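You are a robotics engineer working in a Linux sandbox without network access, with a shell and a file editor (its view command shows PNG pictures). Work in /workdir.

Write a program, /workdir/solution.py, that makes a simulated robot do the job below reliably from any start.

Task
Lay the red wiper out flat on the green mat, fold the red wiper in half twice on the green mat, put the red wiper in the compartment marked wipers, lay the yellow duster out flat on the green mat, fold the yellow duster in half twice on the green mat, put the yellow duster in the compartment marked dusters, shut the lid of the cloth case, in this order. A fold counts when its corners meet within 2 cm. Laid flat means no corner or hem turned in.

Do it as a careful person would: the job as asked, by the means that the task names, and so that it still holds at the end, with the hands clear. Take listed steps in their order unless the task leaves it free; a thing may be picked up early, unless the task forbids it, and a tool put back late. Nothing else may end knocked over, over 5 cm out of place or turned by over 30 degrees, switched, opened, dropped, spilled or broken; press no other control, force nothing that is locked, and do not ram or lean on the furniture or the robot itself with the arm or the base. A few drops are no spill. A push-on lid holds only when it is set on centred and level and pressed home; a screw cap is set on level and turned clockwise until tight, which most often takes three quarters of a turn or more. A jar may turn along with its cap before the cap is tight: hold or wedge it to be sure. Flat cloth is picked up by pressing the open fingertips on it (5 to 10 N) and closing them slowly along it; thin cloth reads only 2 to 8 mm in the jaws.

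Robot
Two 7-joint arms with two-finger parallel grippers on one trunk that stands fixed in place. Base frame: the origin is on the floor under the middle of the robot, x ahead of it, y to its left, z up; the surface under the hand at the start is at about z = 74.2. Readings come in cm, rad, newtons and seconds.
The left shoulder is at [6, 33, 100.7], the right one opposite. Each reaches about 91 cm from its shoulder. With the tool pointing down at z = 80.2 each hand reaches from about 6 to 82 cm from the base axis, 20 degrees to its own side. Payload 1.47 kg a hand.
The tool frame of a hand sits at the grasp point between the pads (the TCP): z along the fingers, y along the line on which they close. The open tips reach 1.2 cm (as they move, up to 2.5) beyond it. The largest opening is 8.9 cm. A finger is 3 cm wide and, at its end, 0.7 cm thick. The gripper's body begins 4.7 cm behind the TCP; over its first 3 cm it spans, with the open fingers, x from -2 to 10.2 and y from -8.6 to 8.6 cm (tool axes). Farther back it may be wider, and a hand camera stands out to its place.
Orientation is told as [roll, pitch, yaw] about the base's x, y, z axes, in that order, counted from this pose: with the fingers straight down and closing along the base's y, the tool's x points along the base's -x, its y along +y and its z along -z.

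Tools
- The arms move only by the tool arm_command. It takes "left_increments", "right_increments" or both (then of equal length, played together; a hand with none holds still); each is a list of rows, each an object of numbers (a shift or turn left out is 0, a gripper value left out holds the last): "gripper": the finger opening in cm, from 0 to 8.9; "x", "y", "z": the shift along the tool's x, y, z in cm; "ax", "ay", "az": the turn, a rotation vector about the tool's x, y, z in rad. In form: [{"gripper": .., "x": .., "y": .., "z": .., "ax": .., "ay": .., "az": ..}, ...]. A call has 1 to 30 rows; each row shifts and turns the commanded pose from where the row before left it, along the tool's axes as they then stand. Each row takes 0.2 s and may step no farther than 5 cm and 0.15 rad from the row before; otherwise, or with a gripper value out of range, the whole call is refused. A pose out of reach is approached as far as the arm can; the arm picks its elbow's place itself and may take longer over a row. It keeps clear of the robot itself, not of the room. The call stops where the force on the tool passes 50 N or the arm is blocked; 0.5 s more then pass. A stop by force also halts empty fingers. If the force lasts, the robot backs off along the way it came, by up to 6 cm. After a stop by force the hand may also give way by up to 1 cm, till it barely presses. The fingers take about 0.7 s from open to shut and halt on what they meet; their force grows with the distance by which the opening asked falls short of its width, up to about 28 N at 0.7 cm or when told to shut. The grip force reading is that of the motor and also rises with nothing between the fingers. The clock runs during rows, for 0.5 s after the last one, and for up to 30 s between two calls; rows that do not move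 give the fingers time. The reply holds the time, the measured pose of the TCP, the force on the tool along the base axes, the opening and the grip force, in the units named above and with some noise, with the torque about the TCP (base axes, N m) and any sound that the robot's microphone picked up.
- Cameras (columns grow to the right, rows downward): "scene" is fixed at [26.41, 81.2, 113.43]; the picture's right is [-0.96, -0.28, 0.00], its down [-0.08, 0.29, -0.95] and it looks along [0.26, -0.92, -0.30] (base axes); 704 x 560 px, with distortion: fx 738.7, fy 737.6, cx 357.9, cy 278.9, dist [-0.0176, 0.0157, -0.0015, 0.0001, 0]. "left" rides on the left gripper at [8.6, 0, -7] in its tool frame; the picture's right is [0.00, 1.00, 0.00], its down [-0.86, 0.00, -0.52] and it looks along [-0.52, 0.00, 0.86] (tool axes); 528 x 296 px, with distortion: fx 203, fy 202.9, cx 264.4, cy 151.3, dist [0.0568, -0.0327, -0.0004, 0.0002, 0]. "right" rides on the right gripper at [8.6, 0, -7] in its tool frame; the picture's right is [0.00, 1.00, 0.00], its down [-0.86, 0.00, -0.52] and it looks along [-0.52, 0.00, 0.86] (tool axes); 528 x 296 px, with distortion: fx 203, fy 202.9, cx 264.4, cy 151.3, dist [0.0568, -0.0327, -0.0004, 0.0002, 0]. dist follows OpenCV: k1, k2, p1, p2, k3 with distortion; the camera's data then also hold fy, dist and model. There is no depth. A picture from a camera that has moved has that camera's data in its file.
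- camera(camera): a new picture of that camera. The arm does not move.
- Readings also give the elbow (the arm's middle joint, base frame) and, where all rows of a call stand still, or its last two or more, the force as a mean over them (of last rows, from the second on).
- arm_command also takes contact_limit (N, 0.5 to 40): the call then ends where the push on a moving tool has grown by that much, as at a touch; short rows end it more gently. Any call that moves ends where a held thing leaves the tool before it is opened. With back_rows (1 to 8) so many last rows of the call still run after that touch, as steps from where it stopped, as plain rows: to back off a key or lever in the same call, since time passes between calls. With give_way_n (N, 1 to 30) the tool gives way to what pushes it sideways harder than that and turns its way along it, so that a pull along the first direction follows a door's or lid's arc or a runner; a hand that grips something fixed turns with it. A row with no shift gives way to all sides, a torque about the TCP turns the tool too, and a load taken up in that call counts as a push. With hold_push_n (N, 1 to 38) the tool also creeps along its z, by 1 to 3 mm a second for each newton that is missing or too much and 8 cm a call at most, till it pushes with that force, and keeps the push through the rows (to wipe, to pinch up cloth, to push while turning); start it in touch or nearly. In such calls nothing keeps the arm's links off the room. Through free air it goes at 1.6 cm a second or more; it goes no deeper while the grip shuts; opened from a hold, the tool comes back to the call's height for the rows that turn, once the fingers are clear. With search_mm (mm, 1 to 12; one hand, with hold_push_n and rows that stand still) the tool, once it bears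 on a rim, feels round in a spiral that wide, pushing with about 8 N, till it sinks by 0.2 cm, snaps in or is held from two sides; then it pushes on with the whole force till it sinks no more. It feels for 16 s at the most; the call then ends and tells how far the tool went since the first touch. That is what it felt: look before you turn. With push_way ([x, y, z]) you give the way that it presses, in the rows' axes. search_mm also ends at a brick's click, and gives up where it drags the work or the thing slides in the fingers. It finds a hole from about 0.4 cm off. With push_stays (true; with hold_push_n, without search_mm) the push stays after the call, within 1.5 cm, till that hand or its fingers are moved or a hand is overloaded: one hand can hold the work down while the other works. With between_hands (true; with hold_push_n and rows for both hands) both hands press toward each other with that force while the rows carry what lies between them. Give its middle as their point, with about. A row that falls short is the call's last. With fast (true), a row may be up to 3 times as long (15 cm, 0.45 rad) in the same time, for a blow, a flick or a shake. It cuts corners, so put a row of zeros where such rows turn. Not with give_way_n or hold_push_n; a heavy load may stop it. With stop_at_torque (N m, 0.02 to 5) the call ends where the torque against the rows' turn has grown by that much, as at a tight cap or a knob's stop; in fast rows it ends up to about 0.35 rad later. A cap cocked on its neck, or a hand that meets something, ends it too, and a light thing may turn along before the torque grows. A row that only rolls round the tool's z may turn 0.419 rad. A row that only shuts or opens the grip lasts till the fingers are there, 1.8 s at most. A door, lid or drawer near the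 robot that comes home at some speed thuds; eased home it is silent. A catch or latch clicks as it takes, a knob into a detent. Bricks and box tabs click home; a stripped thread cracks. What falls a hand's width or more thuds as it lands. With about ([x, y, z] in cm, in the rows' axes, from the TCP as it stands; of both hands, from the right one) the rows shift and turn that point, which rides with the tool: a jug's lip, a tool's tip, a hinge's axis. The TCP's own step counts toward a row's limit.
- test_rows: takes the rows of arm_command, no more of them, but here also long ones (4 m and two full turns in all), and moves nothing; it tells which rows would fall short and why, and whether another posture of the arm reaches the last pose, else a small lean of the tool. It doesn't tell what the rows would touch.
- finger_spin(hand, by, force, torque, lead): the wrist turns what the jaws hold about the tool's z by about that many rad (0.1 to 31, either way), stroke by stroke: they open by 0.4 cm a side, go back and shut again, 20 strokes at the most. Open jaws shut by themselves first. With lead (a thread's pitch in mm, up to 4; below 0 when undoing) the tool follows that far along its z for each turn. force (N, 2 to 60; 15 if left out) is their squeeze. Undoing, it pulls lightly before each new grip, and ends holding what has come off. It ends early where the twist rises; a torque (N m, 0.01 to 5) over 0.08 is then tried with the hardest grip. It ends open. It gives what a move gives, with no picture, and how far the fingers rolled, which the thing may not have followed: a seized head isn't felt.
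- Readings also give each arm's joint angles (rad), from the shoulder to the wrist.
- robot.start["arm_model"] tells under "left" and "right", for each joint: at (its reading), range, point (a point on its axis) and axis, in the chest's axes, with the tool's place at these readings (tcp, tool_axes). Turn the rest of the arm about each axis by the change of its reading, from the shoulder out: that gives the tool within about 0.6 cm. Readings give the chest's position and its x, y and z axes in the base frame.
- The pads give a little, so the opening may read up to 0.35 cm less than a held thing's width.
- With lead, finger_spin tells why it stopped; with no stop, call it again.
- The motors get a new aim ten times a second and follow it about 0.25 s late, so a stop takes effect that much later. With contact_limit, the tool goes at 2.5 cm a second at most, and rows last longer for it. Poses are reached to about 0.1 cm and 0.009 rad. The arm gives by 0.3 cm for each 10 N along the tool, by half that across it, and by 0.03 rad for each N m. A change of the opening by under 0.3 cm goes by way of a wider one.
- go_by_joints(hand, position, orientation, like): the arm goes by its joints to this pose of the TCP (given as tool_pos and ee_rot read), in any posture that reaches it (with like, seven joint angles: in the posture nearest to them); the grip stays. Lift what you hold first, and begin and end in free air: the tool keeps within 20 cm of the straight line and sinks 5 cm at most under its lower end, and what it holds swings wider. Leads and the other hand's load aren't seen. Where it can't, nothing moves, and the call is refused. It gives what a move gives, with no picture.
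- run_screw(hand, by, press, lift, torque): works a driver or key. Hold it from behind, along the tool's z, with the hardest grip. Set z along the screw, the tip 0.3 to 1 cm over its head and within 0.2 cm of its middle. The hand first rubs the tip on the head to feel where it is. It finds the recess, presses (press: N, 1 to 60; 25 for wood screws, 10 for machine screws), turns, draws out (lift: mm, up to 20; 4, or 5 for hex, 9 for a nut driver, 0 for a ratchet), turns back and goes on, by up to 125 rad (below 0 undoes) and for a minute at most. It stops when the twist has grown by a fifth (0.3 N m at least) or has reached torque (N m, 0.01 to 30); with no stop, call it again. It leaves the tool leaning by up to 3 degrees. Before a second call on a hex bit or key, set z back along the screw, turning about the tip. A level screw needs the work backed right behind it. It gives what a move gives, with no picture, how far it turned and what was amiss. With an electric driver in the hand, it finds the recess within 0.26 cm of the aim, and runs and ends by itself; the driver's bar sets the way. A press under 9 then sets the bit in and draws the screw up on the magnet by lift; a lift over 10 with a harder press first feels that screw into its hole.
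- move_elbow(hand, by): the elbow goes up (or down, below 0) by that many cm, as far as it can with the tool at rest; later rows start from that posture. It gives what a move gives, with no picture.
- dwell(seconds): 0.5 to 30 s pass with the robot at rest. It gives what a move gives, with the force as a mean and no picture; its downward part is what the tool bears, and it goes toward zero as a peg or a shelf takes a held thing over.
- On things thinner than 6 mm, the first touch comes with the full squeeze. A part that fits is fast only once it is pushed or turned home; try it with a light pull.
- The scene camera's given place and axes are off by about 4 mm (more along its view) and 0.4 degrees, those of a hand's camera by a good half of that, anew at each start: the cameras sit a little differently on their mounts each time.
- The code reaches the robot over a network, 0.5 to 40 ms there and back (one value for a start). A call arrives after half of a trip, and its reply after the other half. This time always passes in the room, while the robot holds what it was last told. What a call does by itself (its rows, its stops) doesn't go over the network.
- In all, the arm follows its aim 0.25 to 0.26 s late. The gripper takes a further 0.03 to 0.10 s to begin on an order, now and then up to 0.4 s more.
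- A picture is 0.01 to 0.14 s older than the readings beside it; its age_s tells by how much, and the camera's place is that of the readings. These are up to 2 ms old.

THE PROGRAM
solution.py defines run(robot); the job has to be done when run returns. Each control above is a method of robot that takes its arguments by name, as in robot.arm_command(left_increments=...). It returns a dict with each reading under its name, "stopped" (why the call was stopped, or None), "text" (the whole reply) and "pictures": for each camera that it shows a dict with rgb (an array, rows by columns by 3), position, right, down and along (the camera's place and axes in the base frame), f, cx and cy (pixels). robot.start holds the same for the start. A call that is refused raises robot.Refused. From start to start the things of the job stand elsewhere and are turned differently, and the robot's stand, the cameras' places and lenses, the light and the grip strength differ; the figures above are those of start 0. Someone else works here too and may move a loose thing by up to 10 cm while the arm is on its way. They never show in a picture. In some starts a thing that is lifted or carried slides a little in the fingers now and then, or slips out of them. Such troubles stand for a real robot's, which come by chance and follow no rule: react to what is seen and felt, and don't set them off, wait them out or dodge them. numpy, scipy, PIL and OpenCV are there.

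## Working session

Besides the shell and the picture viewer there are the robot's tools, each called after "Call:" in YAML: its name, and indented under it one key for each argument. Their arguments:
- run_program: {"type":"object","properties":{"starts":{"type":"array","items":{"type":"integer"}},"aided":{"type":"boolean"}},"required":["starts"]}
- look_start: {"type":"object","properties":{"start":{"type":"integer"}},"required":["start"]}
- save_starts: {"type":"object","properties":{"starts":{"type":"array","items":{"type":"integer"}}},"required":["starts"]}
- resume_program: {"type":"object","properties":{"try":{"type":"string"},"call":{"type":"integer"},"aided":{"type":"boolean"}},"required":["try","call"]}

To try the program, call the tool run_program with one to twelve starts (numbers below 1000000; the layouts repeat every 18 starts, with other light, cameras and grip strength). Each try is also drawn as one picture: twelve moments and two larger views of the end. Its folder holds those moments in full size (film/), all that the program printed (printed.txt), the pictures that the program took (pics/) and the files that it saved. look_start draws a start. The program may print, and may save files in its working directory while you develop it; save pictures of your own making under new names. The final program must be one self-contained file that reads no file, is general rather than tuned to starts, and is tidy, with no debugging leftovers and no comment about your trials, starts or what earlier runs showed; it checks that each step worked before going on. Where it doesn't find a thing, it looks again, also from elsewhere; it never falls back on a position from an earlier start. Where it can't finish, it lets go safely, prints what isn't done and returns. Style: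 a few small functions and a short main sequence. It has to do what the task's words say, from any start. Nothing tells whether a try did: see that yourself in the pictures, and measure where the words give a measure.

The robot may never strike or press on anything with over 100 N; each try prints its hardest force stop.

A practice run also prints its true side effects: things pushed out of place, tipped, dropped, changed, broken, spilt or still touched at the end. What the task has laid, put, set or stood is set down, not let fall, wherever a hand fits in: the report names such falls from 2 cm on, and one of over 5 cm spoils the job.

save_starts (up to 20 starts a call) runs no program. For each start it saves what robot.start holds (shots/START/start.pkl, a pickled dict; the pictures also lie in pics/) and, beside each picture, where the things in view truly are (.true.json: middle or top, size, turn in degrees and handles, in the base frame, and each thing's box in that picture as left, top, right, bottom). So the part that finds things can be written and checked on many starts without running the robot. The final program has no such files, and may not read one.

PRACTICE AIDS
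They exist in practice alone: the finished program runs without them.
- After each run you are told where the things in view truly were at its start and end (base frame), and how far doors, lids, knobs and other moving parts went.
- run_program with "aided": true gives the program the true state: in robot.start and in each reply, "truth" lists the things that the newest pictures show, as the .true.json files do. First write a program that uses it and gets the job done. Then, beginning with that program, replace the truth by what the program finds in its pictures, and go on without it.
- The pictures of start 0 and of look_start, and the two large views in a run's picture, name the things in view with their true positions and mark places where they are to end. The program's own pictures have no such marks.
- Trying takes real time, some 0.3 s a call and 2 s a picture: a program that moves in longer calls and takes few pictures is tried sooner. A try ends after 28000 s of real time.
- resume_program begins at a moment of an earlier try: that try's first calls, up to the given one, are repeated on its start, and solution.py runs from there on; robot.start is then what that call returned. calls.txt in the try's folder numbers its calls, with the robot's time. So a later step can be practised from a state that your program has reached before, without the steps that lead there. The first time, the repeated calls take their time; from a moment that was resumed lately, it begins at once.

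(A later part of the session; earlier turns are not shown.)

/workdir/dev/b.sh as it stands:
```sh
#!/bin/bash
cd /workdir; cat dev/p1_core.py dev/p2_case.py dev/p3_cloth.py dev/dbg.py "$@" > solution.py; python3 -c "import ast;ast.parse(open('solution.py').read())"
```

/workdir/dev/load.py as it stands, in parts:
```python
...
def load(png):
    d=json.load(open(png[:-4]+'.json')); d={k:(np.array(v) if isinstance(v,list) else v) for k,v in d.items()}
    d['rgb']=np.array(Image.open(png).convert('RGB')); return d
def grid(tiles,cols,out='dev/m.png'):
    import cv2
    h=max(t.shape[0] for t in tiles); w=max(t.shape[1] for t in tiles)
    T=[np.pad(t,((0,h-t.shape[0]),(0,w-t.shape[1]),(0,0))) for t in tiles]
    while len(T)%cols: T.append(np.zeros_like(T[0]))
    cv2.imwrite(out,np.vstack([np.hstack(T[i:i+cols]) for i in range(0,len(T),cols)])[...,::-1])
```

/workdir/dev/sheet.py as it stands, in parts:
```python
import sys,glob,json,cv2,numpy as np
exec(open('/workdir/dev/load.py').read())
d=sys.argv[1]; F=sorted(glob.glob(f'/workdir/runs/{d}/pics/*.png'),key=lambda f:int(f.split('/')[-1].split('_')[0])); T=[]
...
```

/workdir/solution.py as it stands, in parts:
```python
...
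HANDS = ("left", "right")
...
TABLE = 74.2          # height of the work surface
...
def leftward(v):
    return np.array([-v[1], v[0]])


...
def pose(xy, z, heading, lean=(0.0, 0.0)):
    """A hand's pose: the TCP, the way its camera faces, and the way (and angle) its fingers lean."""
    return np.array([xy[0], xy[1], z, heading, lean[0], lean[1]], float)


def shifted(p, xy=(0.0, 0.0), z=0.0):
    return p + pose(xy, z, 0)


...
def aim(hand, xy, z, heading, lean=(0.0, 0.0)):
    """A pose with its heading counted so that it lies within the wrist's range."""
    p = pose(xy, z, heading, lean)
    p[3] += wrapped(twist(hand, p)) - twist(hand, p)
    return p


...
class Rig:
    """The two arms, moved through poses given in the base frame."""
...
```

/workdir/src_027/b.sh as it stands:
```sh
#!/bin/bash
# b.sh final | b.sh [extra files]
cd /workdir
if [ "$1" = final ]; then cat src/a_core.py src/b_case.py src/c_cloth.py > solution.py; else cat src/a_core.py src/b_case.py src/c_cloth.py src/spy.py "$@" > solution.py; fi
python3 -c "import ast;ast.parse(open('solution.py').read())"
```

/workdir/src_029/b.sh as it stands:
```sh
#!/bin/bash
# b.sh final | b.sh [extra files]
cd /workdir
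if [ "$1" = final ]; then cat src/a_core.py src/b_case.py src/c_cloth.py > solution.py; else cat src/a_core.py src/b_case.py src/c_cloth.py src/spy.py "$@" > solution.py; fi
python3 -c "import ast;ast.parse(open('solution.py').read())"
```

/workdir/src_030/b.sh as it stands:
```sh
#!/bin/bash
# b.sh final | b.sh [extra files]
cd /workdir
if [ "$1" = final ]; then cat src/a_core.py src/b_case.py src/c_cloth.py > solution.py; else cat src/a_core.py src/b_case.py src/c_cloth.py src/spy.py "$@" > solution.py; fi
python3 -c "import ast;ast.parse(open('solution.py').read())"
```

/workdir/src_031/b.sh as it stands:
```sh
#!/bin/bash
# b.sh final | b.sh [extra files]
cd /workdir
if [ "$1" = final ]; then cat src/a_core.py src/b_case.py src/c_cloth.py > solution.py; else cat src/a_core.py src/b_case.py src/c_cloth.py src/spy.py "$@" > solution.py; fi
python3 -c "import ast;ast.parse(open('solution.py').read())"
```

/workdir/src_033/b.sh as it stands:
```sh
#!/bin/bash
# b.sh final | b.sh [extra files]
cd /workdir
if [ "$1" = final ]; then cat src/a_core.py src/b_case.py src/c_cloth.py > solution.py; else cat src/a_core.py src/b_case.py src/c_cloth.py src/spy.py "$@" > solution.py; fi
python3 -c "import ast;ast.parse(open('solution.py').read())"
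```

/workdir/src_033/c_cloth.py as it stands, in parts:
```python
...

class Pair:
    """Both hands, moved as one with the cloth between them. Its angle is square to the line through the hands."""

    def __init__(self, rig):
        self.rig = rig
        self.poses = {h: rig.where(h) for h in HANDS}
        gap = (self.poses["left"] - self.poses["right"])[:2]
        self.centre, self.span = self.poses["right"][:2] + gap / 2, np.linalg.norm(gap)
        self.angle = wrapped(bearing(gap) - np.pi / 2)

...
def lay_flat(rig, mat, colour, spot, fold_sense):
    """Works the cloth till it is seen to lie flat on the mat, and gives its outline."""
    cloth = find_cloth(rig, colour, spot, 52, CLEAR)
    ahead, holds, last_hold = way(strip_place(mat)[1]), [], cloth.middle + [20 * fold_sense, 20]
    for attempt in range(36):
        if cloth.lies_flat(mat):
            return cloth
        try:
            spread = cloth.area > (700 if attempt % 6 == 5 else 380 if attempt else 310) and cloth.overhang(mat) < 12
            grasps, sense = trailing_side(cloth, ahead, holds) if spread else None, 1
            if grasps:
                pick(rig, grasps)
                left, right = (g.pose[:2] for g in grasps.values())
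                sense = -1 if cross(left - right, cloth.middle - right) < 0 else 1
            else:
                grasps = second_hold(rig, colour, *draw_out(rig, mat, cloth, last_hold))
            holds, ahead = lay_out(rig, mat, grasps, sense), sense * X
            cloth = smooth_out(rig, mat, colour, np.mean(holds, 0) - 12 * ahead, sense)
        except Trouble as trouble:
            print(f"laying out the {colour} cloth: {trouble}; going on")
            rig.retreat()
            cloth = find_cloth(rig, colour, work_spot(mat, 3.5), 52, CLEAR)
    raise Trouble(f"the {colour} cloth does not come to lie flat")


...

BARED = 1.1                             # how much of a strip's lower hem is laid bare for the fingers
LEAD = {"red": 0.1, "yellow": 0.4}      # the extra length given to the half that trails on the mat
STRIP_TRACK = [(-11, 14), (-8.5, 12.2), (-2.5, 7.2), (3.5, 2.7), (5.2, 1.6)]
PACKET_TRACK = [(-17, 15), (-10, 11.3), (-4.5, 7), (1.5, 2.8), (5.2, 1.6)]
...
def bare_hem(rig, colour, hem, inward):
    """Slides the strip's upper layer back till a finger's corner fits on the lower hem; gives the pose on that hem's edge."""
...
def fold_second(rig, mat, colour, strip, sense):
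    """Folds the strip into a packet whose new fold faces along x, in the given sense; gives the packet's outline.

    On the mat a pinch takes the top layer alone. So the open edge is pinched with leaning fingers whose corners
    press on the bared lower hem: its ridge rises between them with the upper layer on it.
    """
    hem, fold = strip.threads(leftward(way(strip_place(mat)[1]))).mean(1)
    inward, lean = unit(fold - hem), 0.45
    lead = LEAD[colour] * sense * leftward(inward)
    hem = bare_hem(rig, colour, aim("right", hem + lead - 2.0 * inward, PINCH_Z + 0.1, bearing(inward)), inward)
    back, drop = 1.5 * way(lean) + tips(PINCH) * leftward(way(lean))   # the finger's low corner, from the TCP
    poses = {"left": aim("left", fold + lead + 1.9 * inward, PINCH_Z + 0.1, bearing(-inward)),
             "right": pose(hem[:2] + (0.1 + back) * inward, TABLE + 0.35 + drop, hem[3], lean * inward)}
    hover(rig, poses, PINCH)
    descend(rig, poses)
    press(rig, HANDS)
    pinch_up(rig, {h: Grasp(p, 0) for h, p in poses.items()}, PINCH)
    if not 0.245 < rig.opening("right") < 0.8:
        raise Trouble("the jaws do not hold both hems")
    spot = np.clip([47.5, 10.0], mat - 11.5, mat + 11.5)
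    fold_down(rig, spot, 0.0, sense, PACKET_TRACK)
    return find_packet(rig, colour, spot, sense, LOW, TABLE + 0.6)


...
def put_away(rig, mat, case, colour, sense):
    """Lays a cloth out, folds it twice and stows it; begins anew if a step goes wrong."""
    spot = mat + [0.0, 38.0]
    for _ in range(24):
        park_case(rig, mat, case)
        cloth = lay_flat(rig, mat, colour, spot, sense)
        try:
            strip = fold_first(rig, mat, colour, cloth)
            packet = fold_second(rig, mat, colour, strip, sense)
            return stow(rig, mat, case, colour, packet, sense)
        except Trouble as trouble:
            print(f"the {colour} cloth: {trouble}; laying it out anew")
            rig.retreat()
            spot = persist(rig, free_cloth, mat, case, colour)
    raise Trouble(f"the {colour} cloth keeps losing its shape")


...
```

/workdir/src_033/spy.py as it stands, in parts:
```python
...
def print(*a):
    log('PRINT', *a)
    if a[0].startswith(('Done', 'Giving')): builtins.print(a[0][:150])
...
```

View /workdir/dev/m1.png

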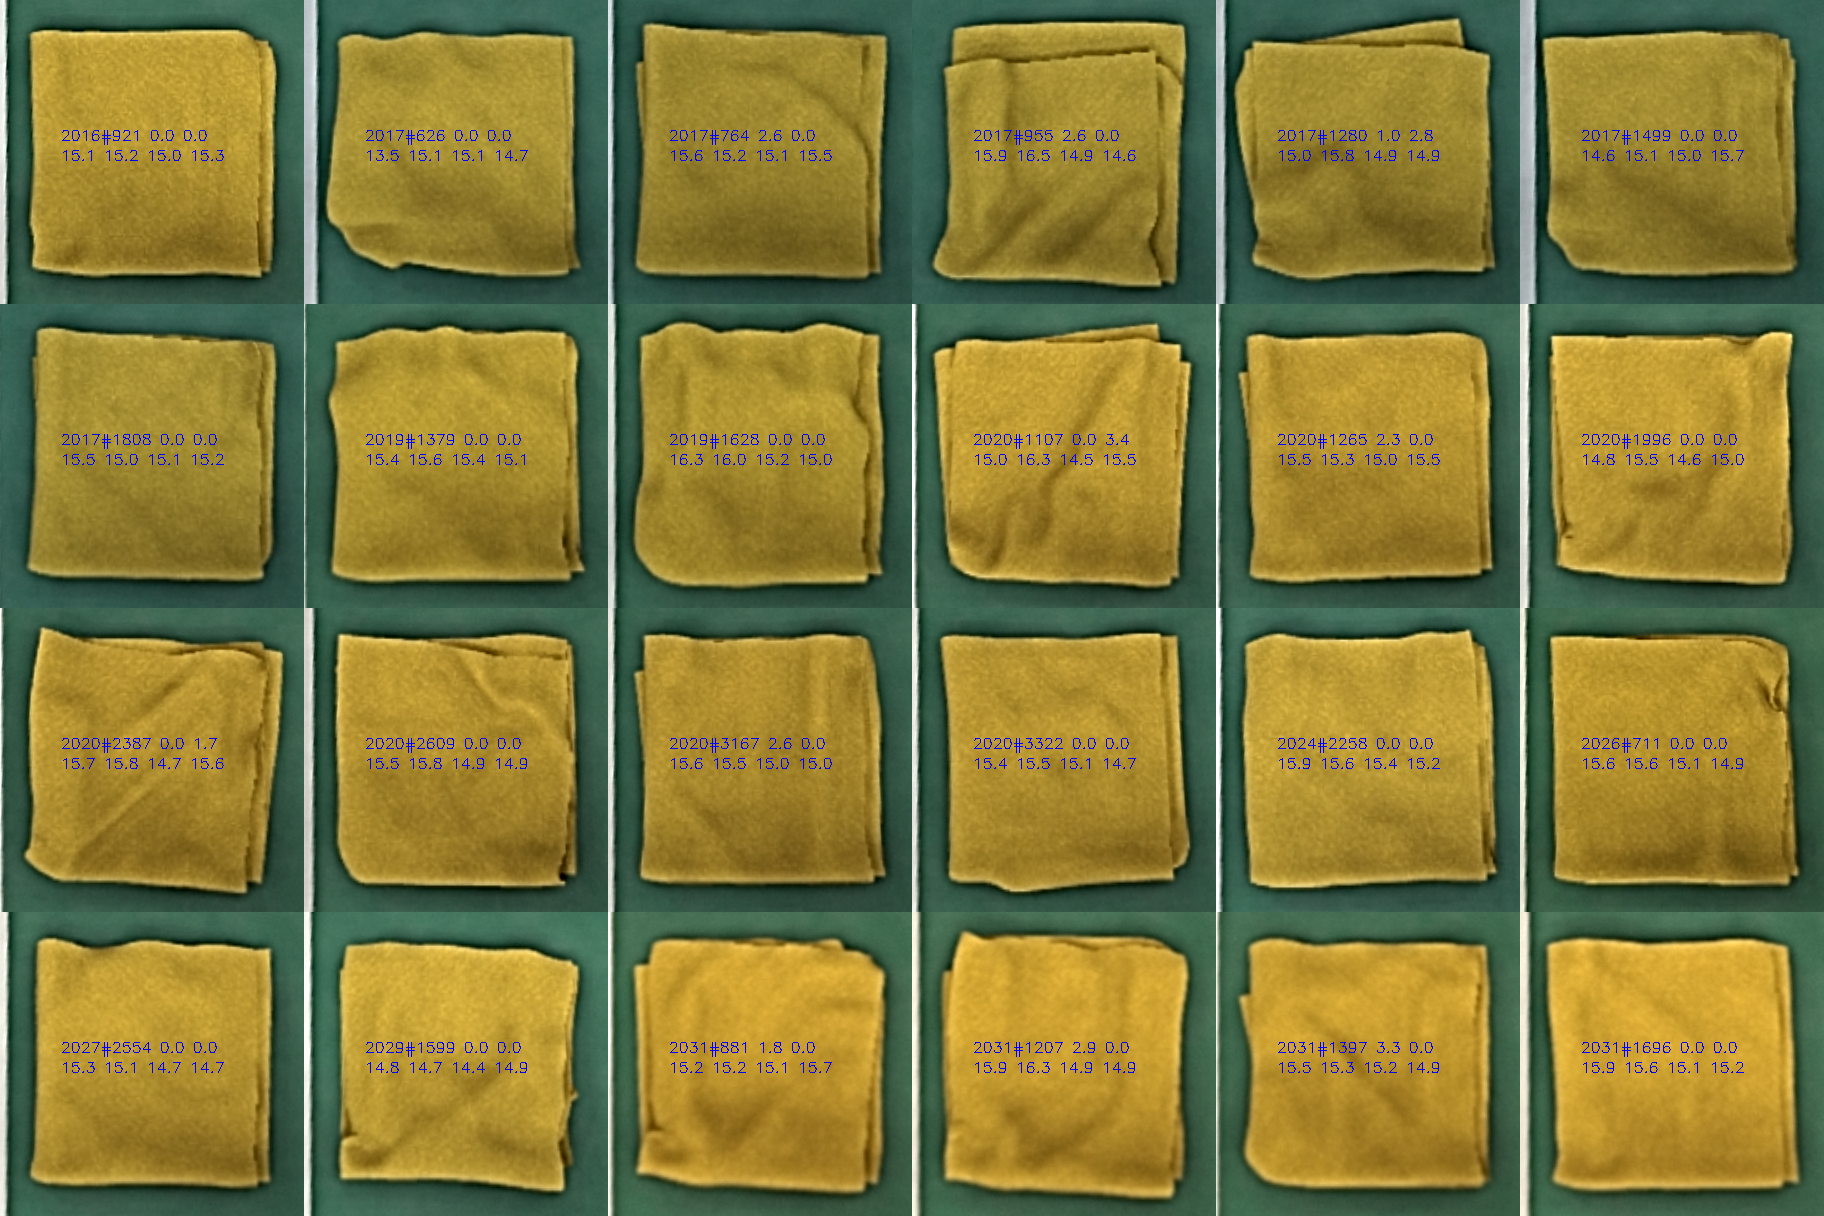

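View /workdir/dev/m2.png

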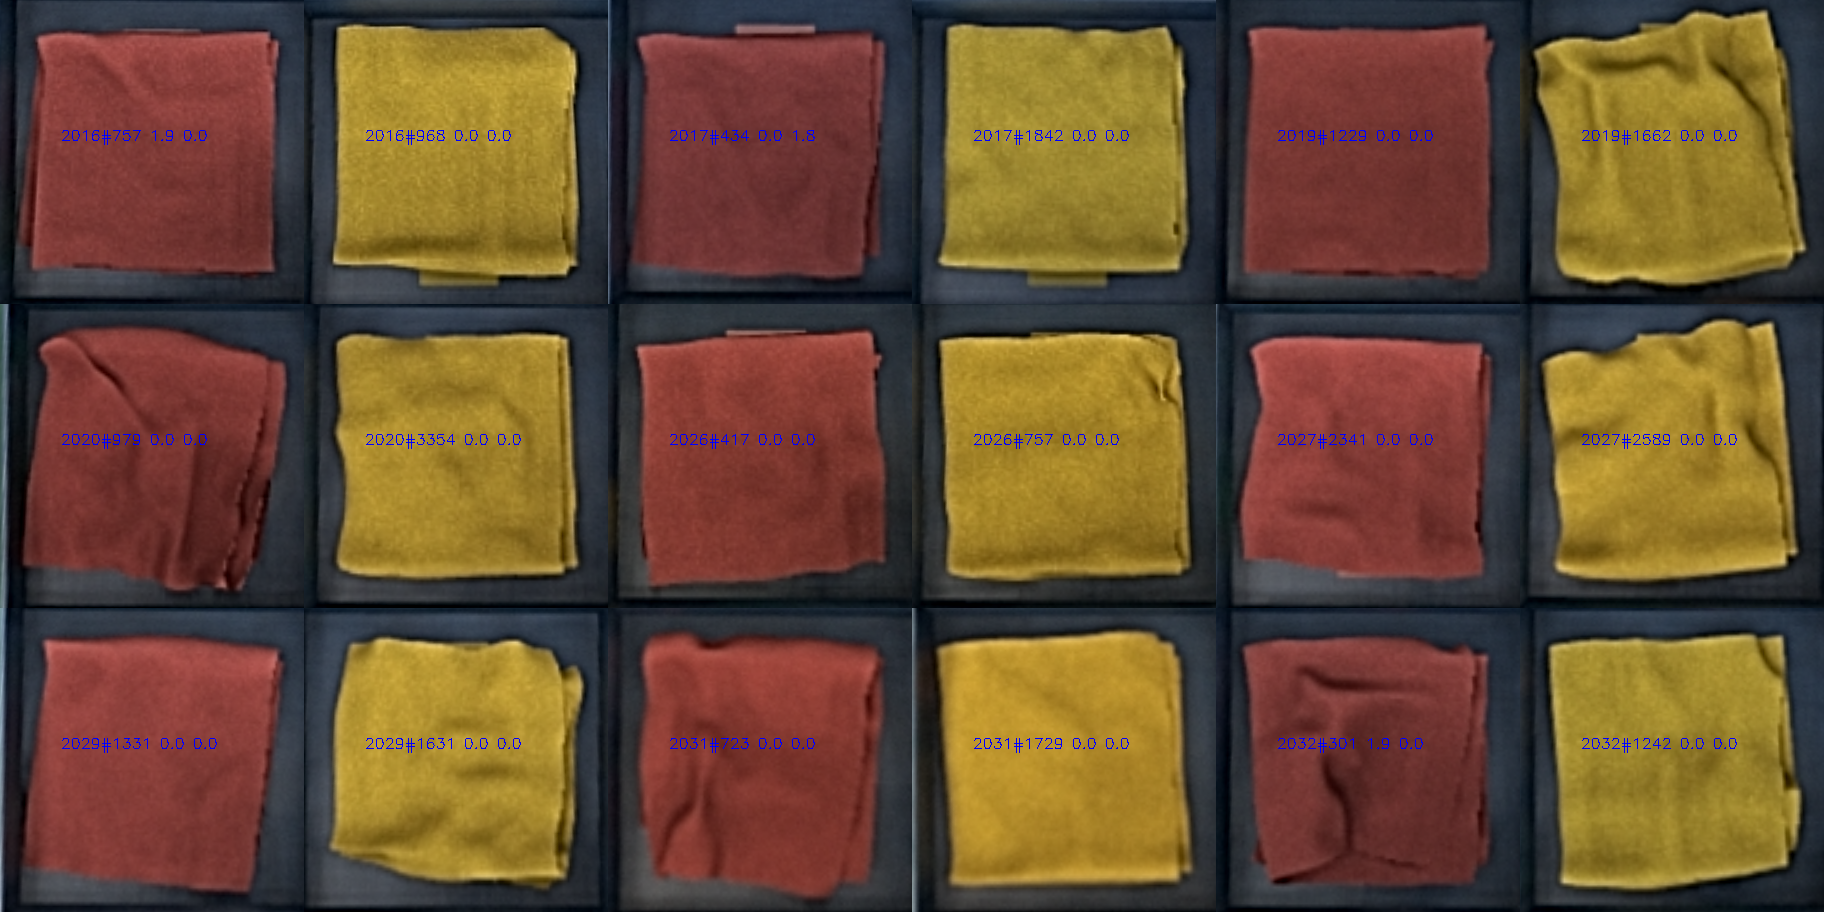

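```bash
cd /workdir; python3 - <<'E'
p='src/c_cloth.py'; s=open(p).read()
def rep(a,b):
    global s
    assert s.count(a)==1,(a,s.count(a)); s=s.replace(a,b)
rep('''class Pair:
''','''def abandon(rig, least_x):
    """Gives up a hold. Cloth that hangs from the hands is first carried out to an x, away from the table's edge."""
    nearest = min([p[0] for p in map(rig.where, filter(rig.holds, HANDS)) if p[2] > TABLE + 10], default=least_x)
    if nearest < least_x:
        with suppress(Trouble):
            rig.move({h: [shifted(rig.where(h), (least_x - nearest) * X)] for h in HANDS}, 12)
    rig.retreat()


class Pair:
''')
rep('''{trouble}; going on")
            rig.retreat()
''','''{trouble}; going on")
            abandon(rig, mat[0] - 5)
''')
rep('''laying it out anew")
            rig.retreat()
''','''laying it out anew")
            abandon(rig, mat[0] - 13.5)
''')
rep('''BARED = 1.1                             # how much of a strip's lower hem is laid bare for the fingers
LEAD = {"red": 0.1, "yellow": 0.4}      # the extra length given to the half that trails on the mat
''','''BARED = 1.1                                        # how much of a strip's lower hem is laid bare for the fingers
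LEAD = {"red": (0.1, 0.3), "yellow": (0.65, 0.9)}  # extra length for the half that trails on the mat, at the hems and at the fold
''')
rep('''    lead = LEAD[colour] * sense * leftward(inward)
    hem = bare_hem(rig, colour, aim("right", hem + lead - 2.0 * inward,''','''    hem, fold = np.array([hem, fold]) + np.outer(LEAD[colour], sense * leftward(inward))
    hem = bare_hem(rig, colour, aim("right", hem - 2.0 * inward,''')
rep('fold + lead + 1.9 * inward','fold + 1.9 * inward')
open(p,'w').write(s)
E
cat > dev/cut.py <<'E'


# ---------------------------------------------------------------- practice only: end the try in time
class Late(Exception):
    pass
BEGUN = time.time()
_look_down, _run = Rig.look_down, run
def _timed(self, *a, **k):
    if time.time() - BEGUN > 8800:
        raise Late()
    return _look_down(self, *a, **k)
Rig.look_down = _timed
def run(robot):
    try:
        _run(robot)
    except Late:
        print("CUT OFF: the practice time is up; the job is not done.")
    print(f"real time {time.time() - BEGUN:.0f} s")
E
src/b.sh final; diff solution.py solution_033.py; timeout 100 python3 dev/fake.py 2>&1 | tail -5
python3 - <<'E'
exec(open('/workdir/solution.py').read())
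class R:
    def __init__(s,w,z): s.w=w; s.z=z
    def holds(s,h): return s.w[h]
    def where(s,h): return pose([39,13 if h=='left' else -13],s.z,3)
    def move(s,p,v): print('move',p)
    def retreat(s): print('retreat')
abandon(R(dict(left=True,right=False),110),53.8); abandon(R(dict(left=False,right=False),110),53.8); abandon(R(dict(left=False,right=True),80.6),53.8)
E
for d in runs/033_start2020 runs/033_start2026; do ls -l --time-style=full-iso $d $(ls -t $d/pics/* | head -1) | cut -c25-; done; grep -h "real=" runs/031_*/log.txt | awk '{for(i=1;i<=NF;i++) if($i~/^real=/) print substr($i,6)}' | sort -n | tail -1
```

```text
829,837d828
< def abandon(rig, least_x):
<     """Gives up a hold. Cloth that hangs from the hands is first carried out to an x, away from the table's edge."""
<     nearest = min([p[0] for p in map(rig.where, filter(rig.holds, HANDS)) if p[2] > TABLE + 10], default=least_x)
<     if nearest < least_x:
<         with suppress(Trouble):
<             rig.move({h: [shifted(rig.where(h), (least_x - nearest) * X)] for h in HANDS}, 12)
<     rig.retreat()
< 
< 
1045c1036
<             abandon(rig, mat[0] - 5)
---
>             rig.retreat()
1052,1053c1043,1044
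< BARED = 1.1                                        # how much of a strip's lower hem is laid bare for the fingers
< LEAD = {"red": (0.1, 0.3), "yellow": (0.65, 0.9)}  # extra length for the half that trails on the mat, at the hems and at the fold
---
> BARED = 1.1                             # how much of a strip's lower hem is laid bare for the fingers
> LEAD = {"red": 0.1, "yellow": 0.4}      # the extra length given to the half that trails on the mat
1106,1107c1097,1098
<     hem, fold = np.array([hem, fold]) + np.outer(LEAD[colour], sense * leftward(inward))
<     hem = bare_hem(rig, colour, aim("right", hem - 2.0 * inward, PINCH_Z + 0.1, bearing(inward)), inward)
---
>     lead = LEAD[colour] * sense * leftward(inward)
>     hem = bare_hem(rig, colour, aim("right", hem + lead - 2.0 * inward, PINCH_Z + 0.1, bearing(inward)), inward)
1109c1100
<     poses = {"left": aim("left", fold + 1.9 * inward, PINCH_Z + 0.1, bearing(-inward)),
---
>     poses = {"left": aim("left", fold + lead + 1.9 * inward, PINCH_Z + 0.1, bearing(-inward)),
1192c1183
<             abandon(rig, mat[0] - 13.5)
---
>             rig.retreat()
(43.8, -14) 1 [36.  59.5  2.1  6.9] [26.4 59.9  2.8  8.3] [22.2 59.5  2.8  3.3]
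(48.8, -4) 0 [34.8 62.1  2.3  7.5] [27.9 56.2  2.9  8.4] [31.2 62.1  2.7  3.3]
(48.8, -4) 1 [34.8 62.1  2.3  7.5] [31.5 57.   2.9  8.4] [24.5 52.8  2.7  3.3]
(53.8, 1) 0 [35.5 62.   2.3  7.5] [26.7 55.6  2.9  8.4] [32.4 62.4  2.6  3.3]
(53.8, 1) 1 [35.5 62.   2.3  7.5] [30.3 57.9  2.9  8.4] [25.5 53.5  2.7  3.3]
move {'left': [array([ 53.8,  13. , 110. ,   3. ,   0. ,   0. ])], 'right': [array([ 53.8, -13. , 110. ,   3. ,   0. ,   0. ])]}
retreat
retreat
retreat
  273 1970-01-01 00:00:00.000000000 +0000 runs/033_start2020/pics/000_left.json



   82341 1970-01-01 00:00:00.000000000 +0000 calls.txt
    4096 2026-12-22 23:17:26.350387190 +0000 film
 1070530 1970-01-01 00:00:00.000000000 +0000 film.png
   36864 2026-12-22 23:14:05.177208028 +0000 pics
    3525 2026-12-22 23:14:05.478378718 +0000 printed.txt
   61106 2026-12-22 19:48:12.509823884 +0000 solution.py
  268 1970-01-01 00:00:00.000000000 +0000 runs/033_start2026/pics/000_left.json



   17083 1970-01-01 00:00:00.000000000 +0000 calls.txt
    4096 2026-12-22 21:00:24.986040427 +0000 film
 1037316 1970-01-01 00:00:00.000000000 +0000 film.png
   12288 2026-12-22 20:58:55.138341880 +0000 pics
     961 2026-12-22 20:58:55.405661251 +0000 printed.txt
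   61106 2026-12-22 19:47:24.179357885 +0000 solution.py
8504
```

```bash
cd /workdir; cp solution.py solution_034.py; cp -r src src_034; src/b.sh final; cat dev/cut.py >> solution.py; python3 -c "import ast;ast.parse(open('solution.py').read())"; tail -22 solution.py
```

```text
        print("Done: both cloths are folded and in the shut case.")
    except (Trouble, robot.Refused) as trouble:
        print(f"Giving up, as {trouble}. Not done: {'; '.join(undone)}.")
    rig.retreat()


# ---------------------------------------------------------------- practice only: end the try in time
class Late(Exception):
    pass
BEGUN = time.time()
_look_down, _run = Rig.look_down, run
def _timed(self, *a, **k):
    if time.time() - BEGUN > 8800:
        raise Late()
    return _look_down(self, *a, **k)
Rig.look_down = _timed
def run(robot):
    try:
        _run(robot)
    except Late:
        print("CUT OFF: the practice time is up; the job is not done.")
    print(f"real time {time.time() - BEGUN:.0f} s")
```

Call:
run_program:
  starts: [3008,3011,3012,3013,3015,3020,3023]

```text
start 3008: the program ran to its end; ended at 4755 s after 2142 calls; force stops 0; side effects: none; picture: runs/034_start3008/film.png
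truly, at the start (base frame, cm): red wiper middle [30.3, 44.1, 76.2]; green mat top [43.8, 11.0, 74.2], turned -90.0 degrees; compartment marked wipers top [43.7, -28.5, 74.4], turned -106.0 degrees; yellow duster middle [58.2, 44.0, 76.0]; compartment marked dusters top [61.9, -33.7, 74.4], turned -106.0 degrees; cloth case middle [52.8, -31.1, 76.2], turned -106.0 degrees; cloth case lid middle [49.1, -44.1, 88.7], turned to 110.0 degrees (shut 0.0, open 110.0)
truly, at the end (base frame, cm): red wiper middle [31.3, -35.8, 75.1]; green mat top [43.8, 11.0, 74.2], turned -90.0 degrees; compartment marked wipers top [32.1, -36.0, 74.4], turned -90.0 degrees; yellow duster middle [56.4, 5.5, 75.2]; compartment marked dusters top [51.1, -36.0, 74.4], turned -90.0 degrees; cloth case lid middle [41.6, -49.5, 88.7], turned to 110.0 degrees (shut 0.0, open 110.0); cloth case middle [41.6, -36.0, 76.2], turned -90.0 degrees
truly, parts that move: cloth case lid turns from 0 (shut) to 110 (open) degrees: 110 at the start, 110 to 110 on the way, 110 at the end
laying out the red cloth: the cloth offers no second hold; going on
move_case: a move was stopped (stopped in row 2 (right hand): the held thing left the tool; the commanded pose is now the measured one); trying again
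the red cloth: the packet's corners do not meet; laying it out anew
laying out the red cloth: the cloth offers no second hold; going on
the red cloth: the jaws do not hold both hems; laying it out anew
the red cloth: the packet's corners do not meet; laying it out anew
laying out the red cloth: the cloth offers no second hold; going on
the red cloth: the packet's corners do not meet; laying it out anew
laying out the red cloth: a hand has no cloth; going on
laying out the red cloth: a hand has no cloth; going on
laying out the yellow cloth: the cloth offers no second hold; going on
the yellow cloth: the packet's corners do not meet; laying it out anew
the yellow cloth: the jaws do not hold both hems; laying it out anew
the yellow cloth: the corners of the first fold do not meet; laying it out anew
the yellow cloth: the corners of the first fold do not meet; laying it out anew
the yellow cloth: the jaws do not hold both hems; laying it out anew
the yellow cloth: the packet's corners do not meet; laying it out anew
the yellow cloth: the jaws do not hold both hems; laying it out anew
the yellow cloth: the jaws do not hold both hems; laying it out anew
the yellow cloth: the packet's corners do not meet; laying it out anew
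laying out the yellow cloth: the cloth offers no second hold; going on
laying out the yellow cloth: the cloth offers no second hold; going on
laying out the yellow cloth: the cloth offers no second hold; going on
laying out the yellow cloth: the cloth offers no second hold; going on
laying out the yellow cloth: the cloth offers no second hold; going on
laying out the yellow cloth: the right arm fell short; going on
CUT OFF: the practice time is up; the job is not done.
real time 8817 s

start 3011: the program ran to its end; ended at 4892 s after 2220 calls; force stops 0; side effects: none; picture: runs/034_start3011/film.png
truly, at the start (base frame, cm): red wiper middle [47.2, 27.3, 76.3]; green mat top [58.8, -14.0, 74.2], turned -90.0 degrees; compartment marked wipers top [69.3, -29.0, 74.6], turned 20.0 degrees; yellow duster middle [69.1, 23.6, 75.7]; compartment marked dusters top [62.7, -11.2, 74.6], turned 20.0 degrees; cloth case middle [66.0, -20.1, 76.4], turned 20.0 degrees; cloth case lid middle [78.7, -15.4, 88.9], turned to 110.0 degrees (shut 0.0, open 110.0)
truly, at the end (base frame, cm): red wiper middle [46.5, -61.0, 75.0]; green mat top [58.8, -14.0, 74.2], turned -90.0 degrees; compartment marked wipers top [47.2, -61.0, 74.4], turned -90.0 degrees; yellow duster middle [50.8, -9.4, 74.5]; compartment marked dusters top [66.2, -60.9, 74.4], turned -90.0 degrees; cloth case middle [56.7, -61.0, 76.2], turned -90.0 degrees
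truly, parts that move: cloth case lid turns from 0 (shut) to 110 (open) degrees: 110 at the start, 110 to 110 on the way, 110 at the end
laying out the red cloth: the cloth offers no second hold; going on
the red cloth: the jaws do not hold both hems; laying it out anew
laying out the red cloth: a move was stopped (stopped in row 3 (right hand): the held thing left the tool; the commanded pose is now the measured one); going on
the red cloth: the packet's corners do not meet; laying it out anew
the red cloth: the packet's corners do not meet; laying it out anew
laying out the red cloth: a move was stopped (stopped in row 3 (left hand): the held thing left the tool; the commanded pose is now the measured one); going on
laying out the red cloth: the cloth offers no second hold; going on
the red cloth: the packet's corners do not meet; laying it out anew
the red cloth: a move was stopped (stopped in row 9 (left hand): the held thing left the tool; the commanded pose is now the measured one); laying it out anew
the red cloth: the jaws do not hold both hems; laying it out anew
move_case: a move was stopped (stopped in row 27 (right hand): the held thing left the tool; the commanded pose is now the measured one); trying again
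laying out the yellow cloth: the cloth offers no second hold; going on
laying out the yellow cloth: the cloth offers no second hold; going on
laying out the yellow cloth: the cloth offers no second hold; going on
laying out the yellow cloth: the cloth offers no second hold; going on
the yellow cloth: the packet's corners do not meet; laying it out anew
laying out the yellow cloth: the cloth offers no second hold; going on
laying out the yellow cloth: the cloth offers no second hold; going on
the yellow cloth: the packet's corners do not meet; laying it out anew
laying out the yellow cloth: the cloth offers no second hold; going on
laying out the yellow cloth: the cloth offers no second hold; going on
the yellow cloth: the packet's corners do not meet; laying it out anew
laying out the yellow cloth: a hand has no cloth; going on
laying out the yellow cloth: a hand has no cloth; going on
laying out the yellow cloth: a hand has no cloth; going on
laying out the yellow cloth: a move was stopped (stopped in row 3 (left hand): the held thing left the tool; the commanded pose is now the measured one); going on
CUT OFF: the practice time is up; the job is not done.
real time 8893 s

start 3012: the program ran to its end; ended at 4699 s after 2123 calls; force stops 0; side effects: none; picture: runs/034_start3012/film.png
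truly, at the start (base frame, cm): red wiper middle [48.2, 25.9, 75.8]; green mat top [58.8, -14.0, 74.2], turned -90.0 degrees; yellow duster middle [69.2, 18.3, 75.8]; compartment marked dusters top [62.7, -28.0, 74.6], turned 144.0 degrees; cloth case lid middle [57.4, -12.4, 88.9], turned to 110.0 degrees (shut 0.0, open 110.0); cloth case middle [68.3, -20.4, 76.4], turned 144.0 degrees
truly, at the end (base frame, cm): red wiper middle [47.0, -60.8, 74.9]; green mat top [58.8, -14.0, 74.2], turned -90.0 degrees; compartment marked wipers top [47.3, -60.9, 74.4], turned -90.0 degrees; yellow duster middle [43.1, -4.8, 74.9]; compartment marked dusters top [66.3, -61.0, 74.4], turned -90.0 degrees; cloth case middle [56.8, -61.0, 76.2], turned -90.0 degrees
truly, parts that move: cloth case lid turns from 0 (shut) to 110 (open) degrees: 110 at the start, 110 to 110 on the way, 110 at the end
laying out the red cloth: the cloth offers no second hold; going on
move_case: the case has not come up with the hand; trying again
move_case: a move was stopped (stopped in row 9 (right hand): the held thing left the tool; the commanded pose is now the measured one); trying again
laying out the yellow cloth: a move was stopped (stopped in row 3 (right hand): the held thing left the tool; the commanded pose is now the measured one); going on
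the yellow cloth: the packet's corners do not meet; laying it out anew
the yellow cloth: the packet's corners do not meet; laying it out anew
laying out the yellow cloth: the cloth offers no second hold; going on
the yellow cloth: the jaws do not hold both hems; laying it out anew
the yellow cloth: the jaws do not hold both hems; laying it out anew
the yellow cloth: the packet's corners do not meet; laying it out anew
laying out the yellow cloth: a move was stopped (stopped in row 3 (right hand): the held thing left the tool; the commanded pose is now the measured one); going on
laying out the yellow cloth: a move was stopped (stopped in row 3 (left hand): the held thing left the tool; the commanded pose is now the measured one); going on
the yellow cloth: the packet's corners do not meet; laying it out anew
laying out the yellow cloth: the cloth offers no second hold; going on
laying out the yellow cloth: the cloth offers no second hold; going on
the yellow cloth: the packet's corners do not meet; laying it out anew
laying out the yellow cloth: the cloth offers no second hold; going on
laying out the yellow cloth: the cloth offers no second hold; going on
the yellow cloth: the packet's corners do not meet; laying it out anew
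CUT OFF: the practice time is up; the job is not done.
real time 8926 s

start 3013: the program ran to its end; ended at 2557 s after 1148 calls; force stops 0; side effects: none; picture: runs/034_start3013/film.png
truly, at the start (base frame, cm): red wiper middle [39.5, 33.1, 75.9]; green mat top [48.8, -4.0, 74.2], turned -90.0 degrees; compartment marked wipers top [62.7, -32.2, 74.6], turned 154.0 degrees; yellow duster middle [61.5, 27.5, 76.0]; cloth case lid middle [46.3, -34.8, 88.8], turned to 110.0 degrees (shut 0.0, open 110.0); cloth case middle [58.5, -40.7, 76.4], turned 154.0 degrees
truly, at the end (base frame, cm): red wiper middle [62.5, -33.7, 75.3]; green mat top [48.8, -4.0, 74.2], turned -90.0 degrees; compartment marked wipers top [61.0, -33.5, 74.6], turned 153.0 degrees; yellow duster middle [52.2, -50.4, 75.5]; compartment marked dusters top [52.3, -50.4, 74.5], turned 153.0 degrees; cloth case lid middle [57.3, -42.3, 78.8], turned to -0.0 degrees (shut 0.0, open 110.0); cloth case middle [56.7, -41.9, 76.4], turned 153.0 degrees
truly, parts that move: cloth case lid turns from 0 (shut) to 110 (open) degrees: 110 at the start, -0 to 110 on the way, -0 at the end
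laying out the red cloth: the cloth offers no second hold; going on
laying out the yellow cloth: the cloth offers no second hold; going on
laying out the yellow cloth: the cloth offers no second hold; going on
laying out the yellow cloth: the cloth offers no second hold; going on
laying out the yellow cloth: the cloth offers no second hold; going on
laying out the yellow cloth: the cloth offers no second hold; going on
the yellow cloth: the packet's corners do not meet; laying it out anew
laying out the yellow cloth: the cloth offers no second hold; going on
laying out the yellow cloth: a hand has no cloth; going on
laying out the yellow cloth: a move was stopped (stopped in row 13 (right hand): the held thing left the tool; the commanded pose is now the measured one); going on
laying out the yellow cloth: the cloth offers no second hold; going on
laying out the yellow cloth: the cloth offers no second hold; going on
laying out the yellow cloth: the cloth offers no second hold; going on
laying out the yellow cloth: the cloth offers no second hold; going on
the yellow cloth: the packet's corners do not meet; laying it out anew
laying out the yellow cloth: the cloth offers no second hold; going on
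Done: both cloths are folded and in the shut case.
real time 5583 s

start 3015: the program ran to its end; ended at 4748 s after 2210 calls; force stops 1, the hardest at 50 N; side effects: none; picture: runs/034_start3015/film.png
truly, at the start (base frame, cm): red wiper middle [45.4, 18.0, 75.9]; green mat top [58.8, -14.0, 74.2], turned -90.0 degrees; compartment marked wipers top [72.1, -13.5, 74.6], turned -167.0 degrees; yellow duster middle [67.2, 21.5, 75.8]; compartment marked dusters top [76.5, -32.0, 74.6], turned -167.0 degrees; cloth case lid middle [61.2, -25.9, 88.9], turned to 110.0 degrees (shut 0.0, open 110.0); cloth case middle [74.3, -22.8, 76.4], turned -167.0 degrees
truly, at the end (base frame, cm): red wiper middle [46.3, -61.0, 75.0]; green mat top [58.8, -14.0, 74.2], turned -90.0 degrees; compartment marked wipers top [47.1, -60.9, 74.4], turned -90.0 degrees; yellow duster middle [55.3, -9.7, 74.5]; compartment marked dusters top [66.1, -60.9, 74.4], turned -90.0 degrees
truly, parts that move: cloth case lid turns from 0 (shut) to 110 (open) degrees: 110 at the start, 110 to 110 on the way, 110 at the end
s no second hold; going on
laying out the red cloth: the cloth offers no second hold; going on
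move_case: the case has not come up with the hand; trying again
move_case: a move was stopped (stopped in row 25 (right hand): the force on the tool passed its limit at 50 N (the readings are from after the stop); the commanded pose is now the measured one); trying again
laying out the yellow cloth: the cloth offers no second hold; going on
the yellow cloth: the jaws do not hold both hems; laying it out anew
the yellow cloth: the jaws do not hold both hems; laying it out anew
the yellow cloth: the packet's corners do not meet; laying it out anew
the yellow cloth: the packet's corners do not meet; laying it out anew
the yellow cloth: the packet's corners do not meet; laying it out anew
laying out the yellow cloth: the cloth offers no second hold; going on
laying out the yellow cloth: the cloth offers no second hold; going on
laying out the yellow cloth: a hand has no cloth; going on
laying out the yellow cloth: the cloth offers no second hold; going on
the yellow cloth: the packet's corners do not meet; laying it out anew
laying out the yellow cloth: a hand has no cloth; going on
the yellow cloth: the packet's corners do not meet; laying it out anew
laying out the yellow cloth: the cloth offers no second hold; going on
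laying out the yellow cloth: the left arm fell short; going on
the yellow cloth: the jaws do not hold both hems; laying it out anew
the yellow cloth: the jaws do not hold both hems; laying it out anew
the yellow cloth: a move was stopped (stopped in row 6 (right hand): the held thing left the tool; the commanded pose is now the measured one); laying it out anew
the yellow cloth: the packet's corners do not meet; laying it out anew
laying out the yellow cloth: the cloth offers no second hold; going on
laying out the yellow cloth: the cloth offers no second hold; going on
laying out the yellow cloth: the cloth offers no second hold; going on
laying out the yellow cloth: the cloth offers no second hold; going on
the yellow cloth: the packet's corners do not meet; laying it out anew
laying out the yellow cloth: the cloth offers no second hold; going on
laying out the yellow cloth: the cloth offers no second hold; going on
the yellow cloth: a move was stopped (stopped in row 6 (right hand): the held thing left the tool; the commanded pose is now the measured one); laying it out anew
CUT OFF: the practice time is up; the job is not done.
real time 8909 s

start 3020: the program ran to its end; ended at 4661 s after 2060 calls; force stops 0; side effects: none; picture: runs/034_start3020/film.png
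truly, at the start (base frame, cm): red wiper middle [40.0, 35.6, 76.2]; green mat top [53.7, 1.0, 74.2], turned -90.0 degrees; compartment marked wipers top [73.4, -45.7, 74.4], turned 72.0 degrees; yellow duster middle [67.6, 38.6, 75.8]; compartment marked dusters top [55.4, -39.9, 74.4], turned 72.0 degrees; cloth case lid middle [68.5, -29.9, 88.7], turned to 110.0 degrees (shut 0.0, open 110.0); cloth case middle [64.4, -42.8, 76.2], turned 72.0 degrees
truly, at the end (base frame, cm): red wiper middle [41.6, -46.1, 75.3]; green mat top [53.7, 1.0, 74.2], turned -90.0 degrees; compartment marked wipers top [42.3, -46.1, 74.4], turned -90.0 degrees; yellow duster middle [50.3, -2.9, 74.5]; compartment marked dusters top [61.3, -46.0, 74.4], turned -90.0 degrees
truly, parts that move: cloth case lid turns from 0 (shut) to 110 (open) degrees: 110 at the start, 110 to 110 on the way, 110 at the end
laying out the red cloth: the cloth offers no second hold; going on
laying out the red cloth: a hand has no cloth; going on
laying out the red cloth: the cloth offers no second hold; going on
laying out the red cloth: a move was stopped (stopped in row 3 (left hand): the held thing left the tool; the commanded pose is now the measured one); going on
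laying out the red cloth: a move was stopped (stopped in row 3 (left hand): the held thing left the tool; the commanded pose is now the measured one); going on
laying out the yellow cloth: the cloth offers no second hold; going on
the yellow cloth: the corners of the first fold do not meet; laying it out anew
the yellow cloth: the jaws do not hold both hems; laying it out anew
laying out the yellow cloth: a hand has no cloth; going on
the yellow cloth: a move was stopped (stopped in row 3 (right hand): the held thing left the tool; the commanded pose is now the measured one); laying it out anew
the yellow cloth: the packet's corners do not meet; laying it out anew
the yellow cloth: the packet's corners do not meet; laying it out anew
laying out the yellow cloth: the cloth offers no second hold; going on
laying out the yellow cloth: the cloth offers no second hold; going on
the yellow cloth: the packet's corners do not meet; laying it out anew
laying out the yellow cloth: the cloth offers no second hold; going on
laying out the yellow cloth: the cloth offers no second hold; going on
laying out the yellow cloth: the cloth offers no second hold; going on
CUT OFF: the practice time is up; the job is not done.
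real time 8890 s

start 3023: the program ran to its end; ended at 4649 s after 2086 calls; force stops 0; side effects: none; picture: runs/034_start3023/film.png
truly, at the start (base frame, cm): red wiper middle [45.5, 27.3, 75.8]; green mat top [58.8, -14.0, 74.2], turned -90.0 degrees; compartment marked wipers top [56.1, -24.9, 74.6], turned -133.0 degrees; yellow duster middle [71.5, 21.8, 75.9]; compartment marked dusters top [69.9, -37.9, 74.6], turned -133.0 degrees; cloth case lid middle [53.7, -41.2, 88.9], turned to 110.0 degrees (shut 0.0, open 110.0); cloth case middle [63.0, -31.4, 76.4], turned -133.0 degrees
truly, at the end (base frame, cm): red wiper middle [46.8, -60.7, 75.1]; green mat top [58.8, -14.0, 74.2], turned -90.0 degrees; compartment marked wipers top [47.4, -61.0, 74.4], turned -90.0 degrees; yellow duster middle [60.9, -10.2, 74.8]; compartment marked dusters top [66.4, -60.9, 74.4], turned -90.0 degrees; cloth case middle [56.9, -60.9, 76.2], turned -90.0 degrees
truly, parts that move: cloth case lid turns from 0 (shut) to 110 (open) degrees: 110 at the start, 110 to 110 on the way, 110 at the end
laying out the red cloth: the cloth offers no second hold; going on
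the red cloth: the packet's corners do not meet; laying it out anew
the red cloth: the strip's lower hem cannot be bared; laying it out anew
laying out the yellow cloth: the cloth offers no second hold; going on
the yellow cloth: the packet's corners do not meet; laying it out anew
laying out the yellow cloth: a hand has no cloth; going on
laying out the yellow cloth: the cloth offers no second hold; going on
laying out the yellow cloth: the cloth offers no second hold; going on
laying out the yellow cloth: a move was stopped (stopped in row 3 (left hand): the held thing left the tool; the commanded pose is now the measured one); going on
laying out the yellow cloth: the cloth offers no second hold; going on
laying out the yellow cloth: the cloth offers no second hold; going on
laying out the yellow cloth: the cloth offers no second hold; going on
laying out the yellow cloth: a move was stopped (stopped in row 3 (left hand): the held thing left the tool; the commanded pose is now the measured one); going on
the yellow cloth: the packet's corners do not meet; laying it out anew
laying out the yellow cloth: a move was stopped (stopped in row 3 (right hand): the held thing left the tool; the commanded pose is now the measured one); going on
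the yellow cloth: the jaws do not hold both hems; laying it out anew
the yellow cloth: the packet's corners do not meet; laying it out anew
laying out the yellow cloth: the cloth offers no second hold; going on
laying out the yellow cloth: the cloth offers no second hold; going on
laying out the yellow cloth: the cloth offers no second hold; going on
laying out the yellow cloth: a hand has no cloth; going on
laying out the yellow cloth: the cloth offers no second hold; going on
laying out the yellow cloth: the cloth offers no second hold; going on
the yellow cloth: the packet's corners do not meet; laying it out anew
CUT OFF: the practice time is up; the job is not done.
real time 8807 s
```

```bash
cd /workdir; src/b.sh final; cmp solution.py solution_034.py
```

```text
(no output)
```

```bash
cd /workdir; python3 - <<'E'
p='src/c_cloth.py'; s=open(p).read()
def rep(a,b):
    global s
    assert s.count(a)==1,(a,s.count(a)); s=s.replace(a,b)
rep('''BARED = 1.1                                        # how much of a strip's lower hem is laid bare for the fingers
LEAD = {"red": (0.1, 0.3), "yellow": (0.65, 0.9)}  # extra length for the half that trails on the mat, at the hems and at the fold
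''','''BARED = 1.1                             # how much of a strip's lower hem is laid bare for the fingers
LEAD = {"red": 0.1, "yellow": 0.4}      # the extra length given to the half that trails on the mat
''')
rep('''    hem, fold = np.array([hem, fold]) + np.outer(LEAD[colour], sense * leftward(inward))
    hem = bare_hem(rig, colour, aim("right", hem - 2.0 * inward,''','''    lead = LEAD[colour] * sense * leftward(inward)
    hem = bare_hem(rig, colour, aim("right", hem + lead - 2.0 * inward,''')
rep('fold + 1.9 * inward','fold + lead + 1.9 * inward')
open(p,'w').write(s)
E
src/b.sh final; diff solution.py solution_033.py; grep -c "Late\|BEGUN" solution.py
timeout 70 python3 dev/fin.py 034 2>&1 | tail -7
timeout 20 python3 - <<'E'
import pickle,numpy as np,cv2
exec(open('/workdir/dev/load.py').read())
R=pickle.load(open('/workdir/dev/fin034.pkl','rb'))
S=[r for r in R if r['c']=='yellow' and r['where']=='mat'][:28]+[[r for r in R if r['id'].startswith('3013') and r['c']==c and r['where']=='case'][-1] for c in('red','yellow')]
T=[]
for r in S:
    im=r['im'].copy(); cv2.putText(im,f"{r['id']} {'ok' if r['ok'] else 'BAD'}",(45,110),0,.45,(0,0,255)); T.append(im)
grid(T,8,'/workdir/dev/m1.png')
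E
```

```text
829,837d828
< def abandon(rig, least_x):
<     """Gives up a hold. Cloth that hangs from the hands is first carried out to an x, away from the table's edge."""
<     nearest = min([p[0] for p in map(rig.where, filter(rig.holds, HANDS)) if p[2] > TABLE + 10], default=least_x)
<     if nearest < least_x:
<         with suppress(Trouble):
<             rig.move({h: [shifted(rig.where(h), (least_x - nearest) * X)] for h in HANDS}, 12)
<     rig.retreat()
< 
< 
1045c1036
<             abandon(rig, mat[0] - 5)
---
>             rig.retreat()
1192c1183
<             abandon(rig, mat[0] - 13.5)
---
>             rig.retreat()
0
  ret = ret.dtype.type(ret / rcount)
red mat 8 14 [14.93 15.1  15.06 14.69]
red mat2 0 0 nan
red case 15 16 [14.64 15.03 14.99 14.65]
yellow mat 4 29 [14.97 15.53 14.73 15.32]
yellow mat2 0 0 nan
yellow case 4 5 [14.48 15.08 14.82 15.27]
```

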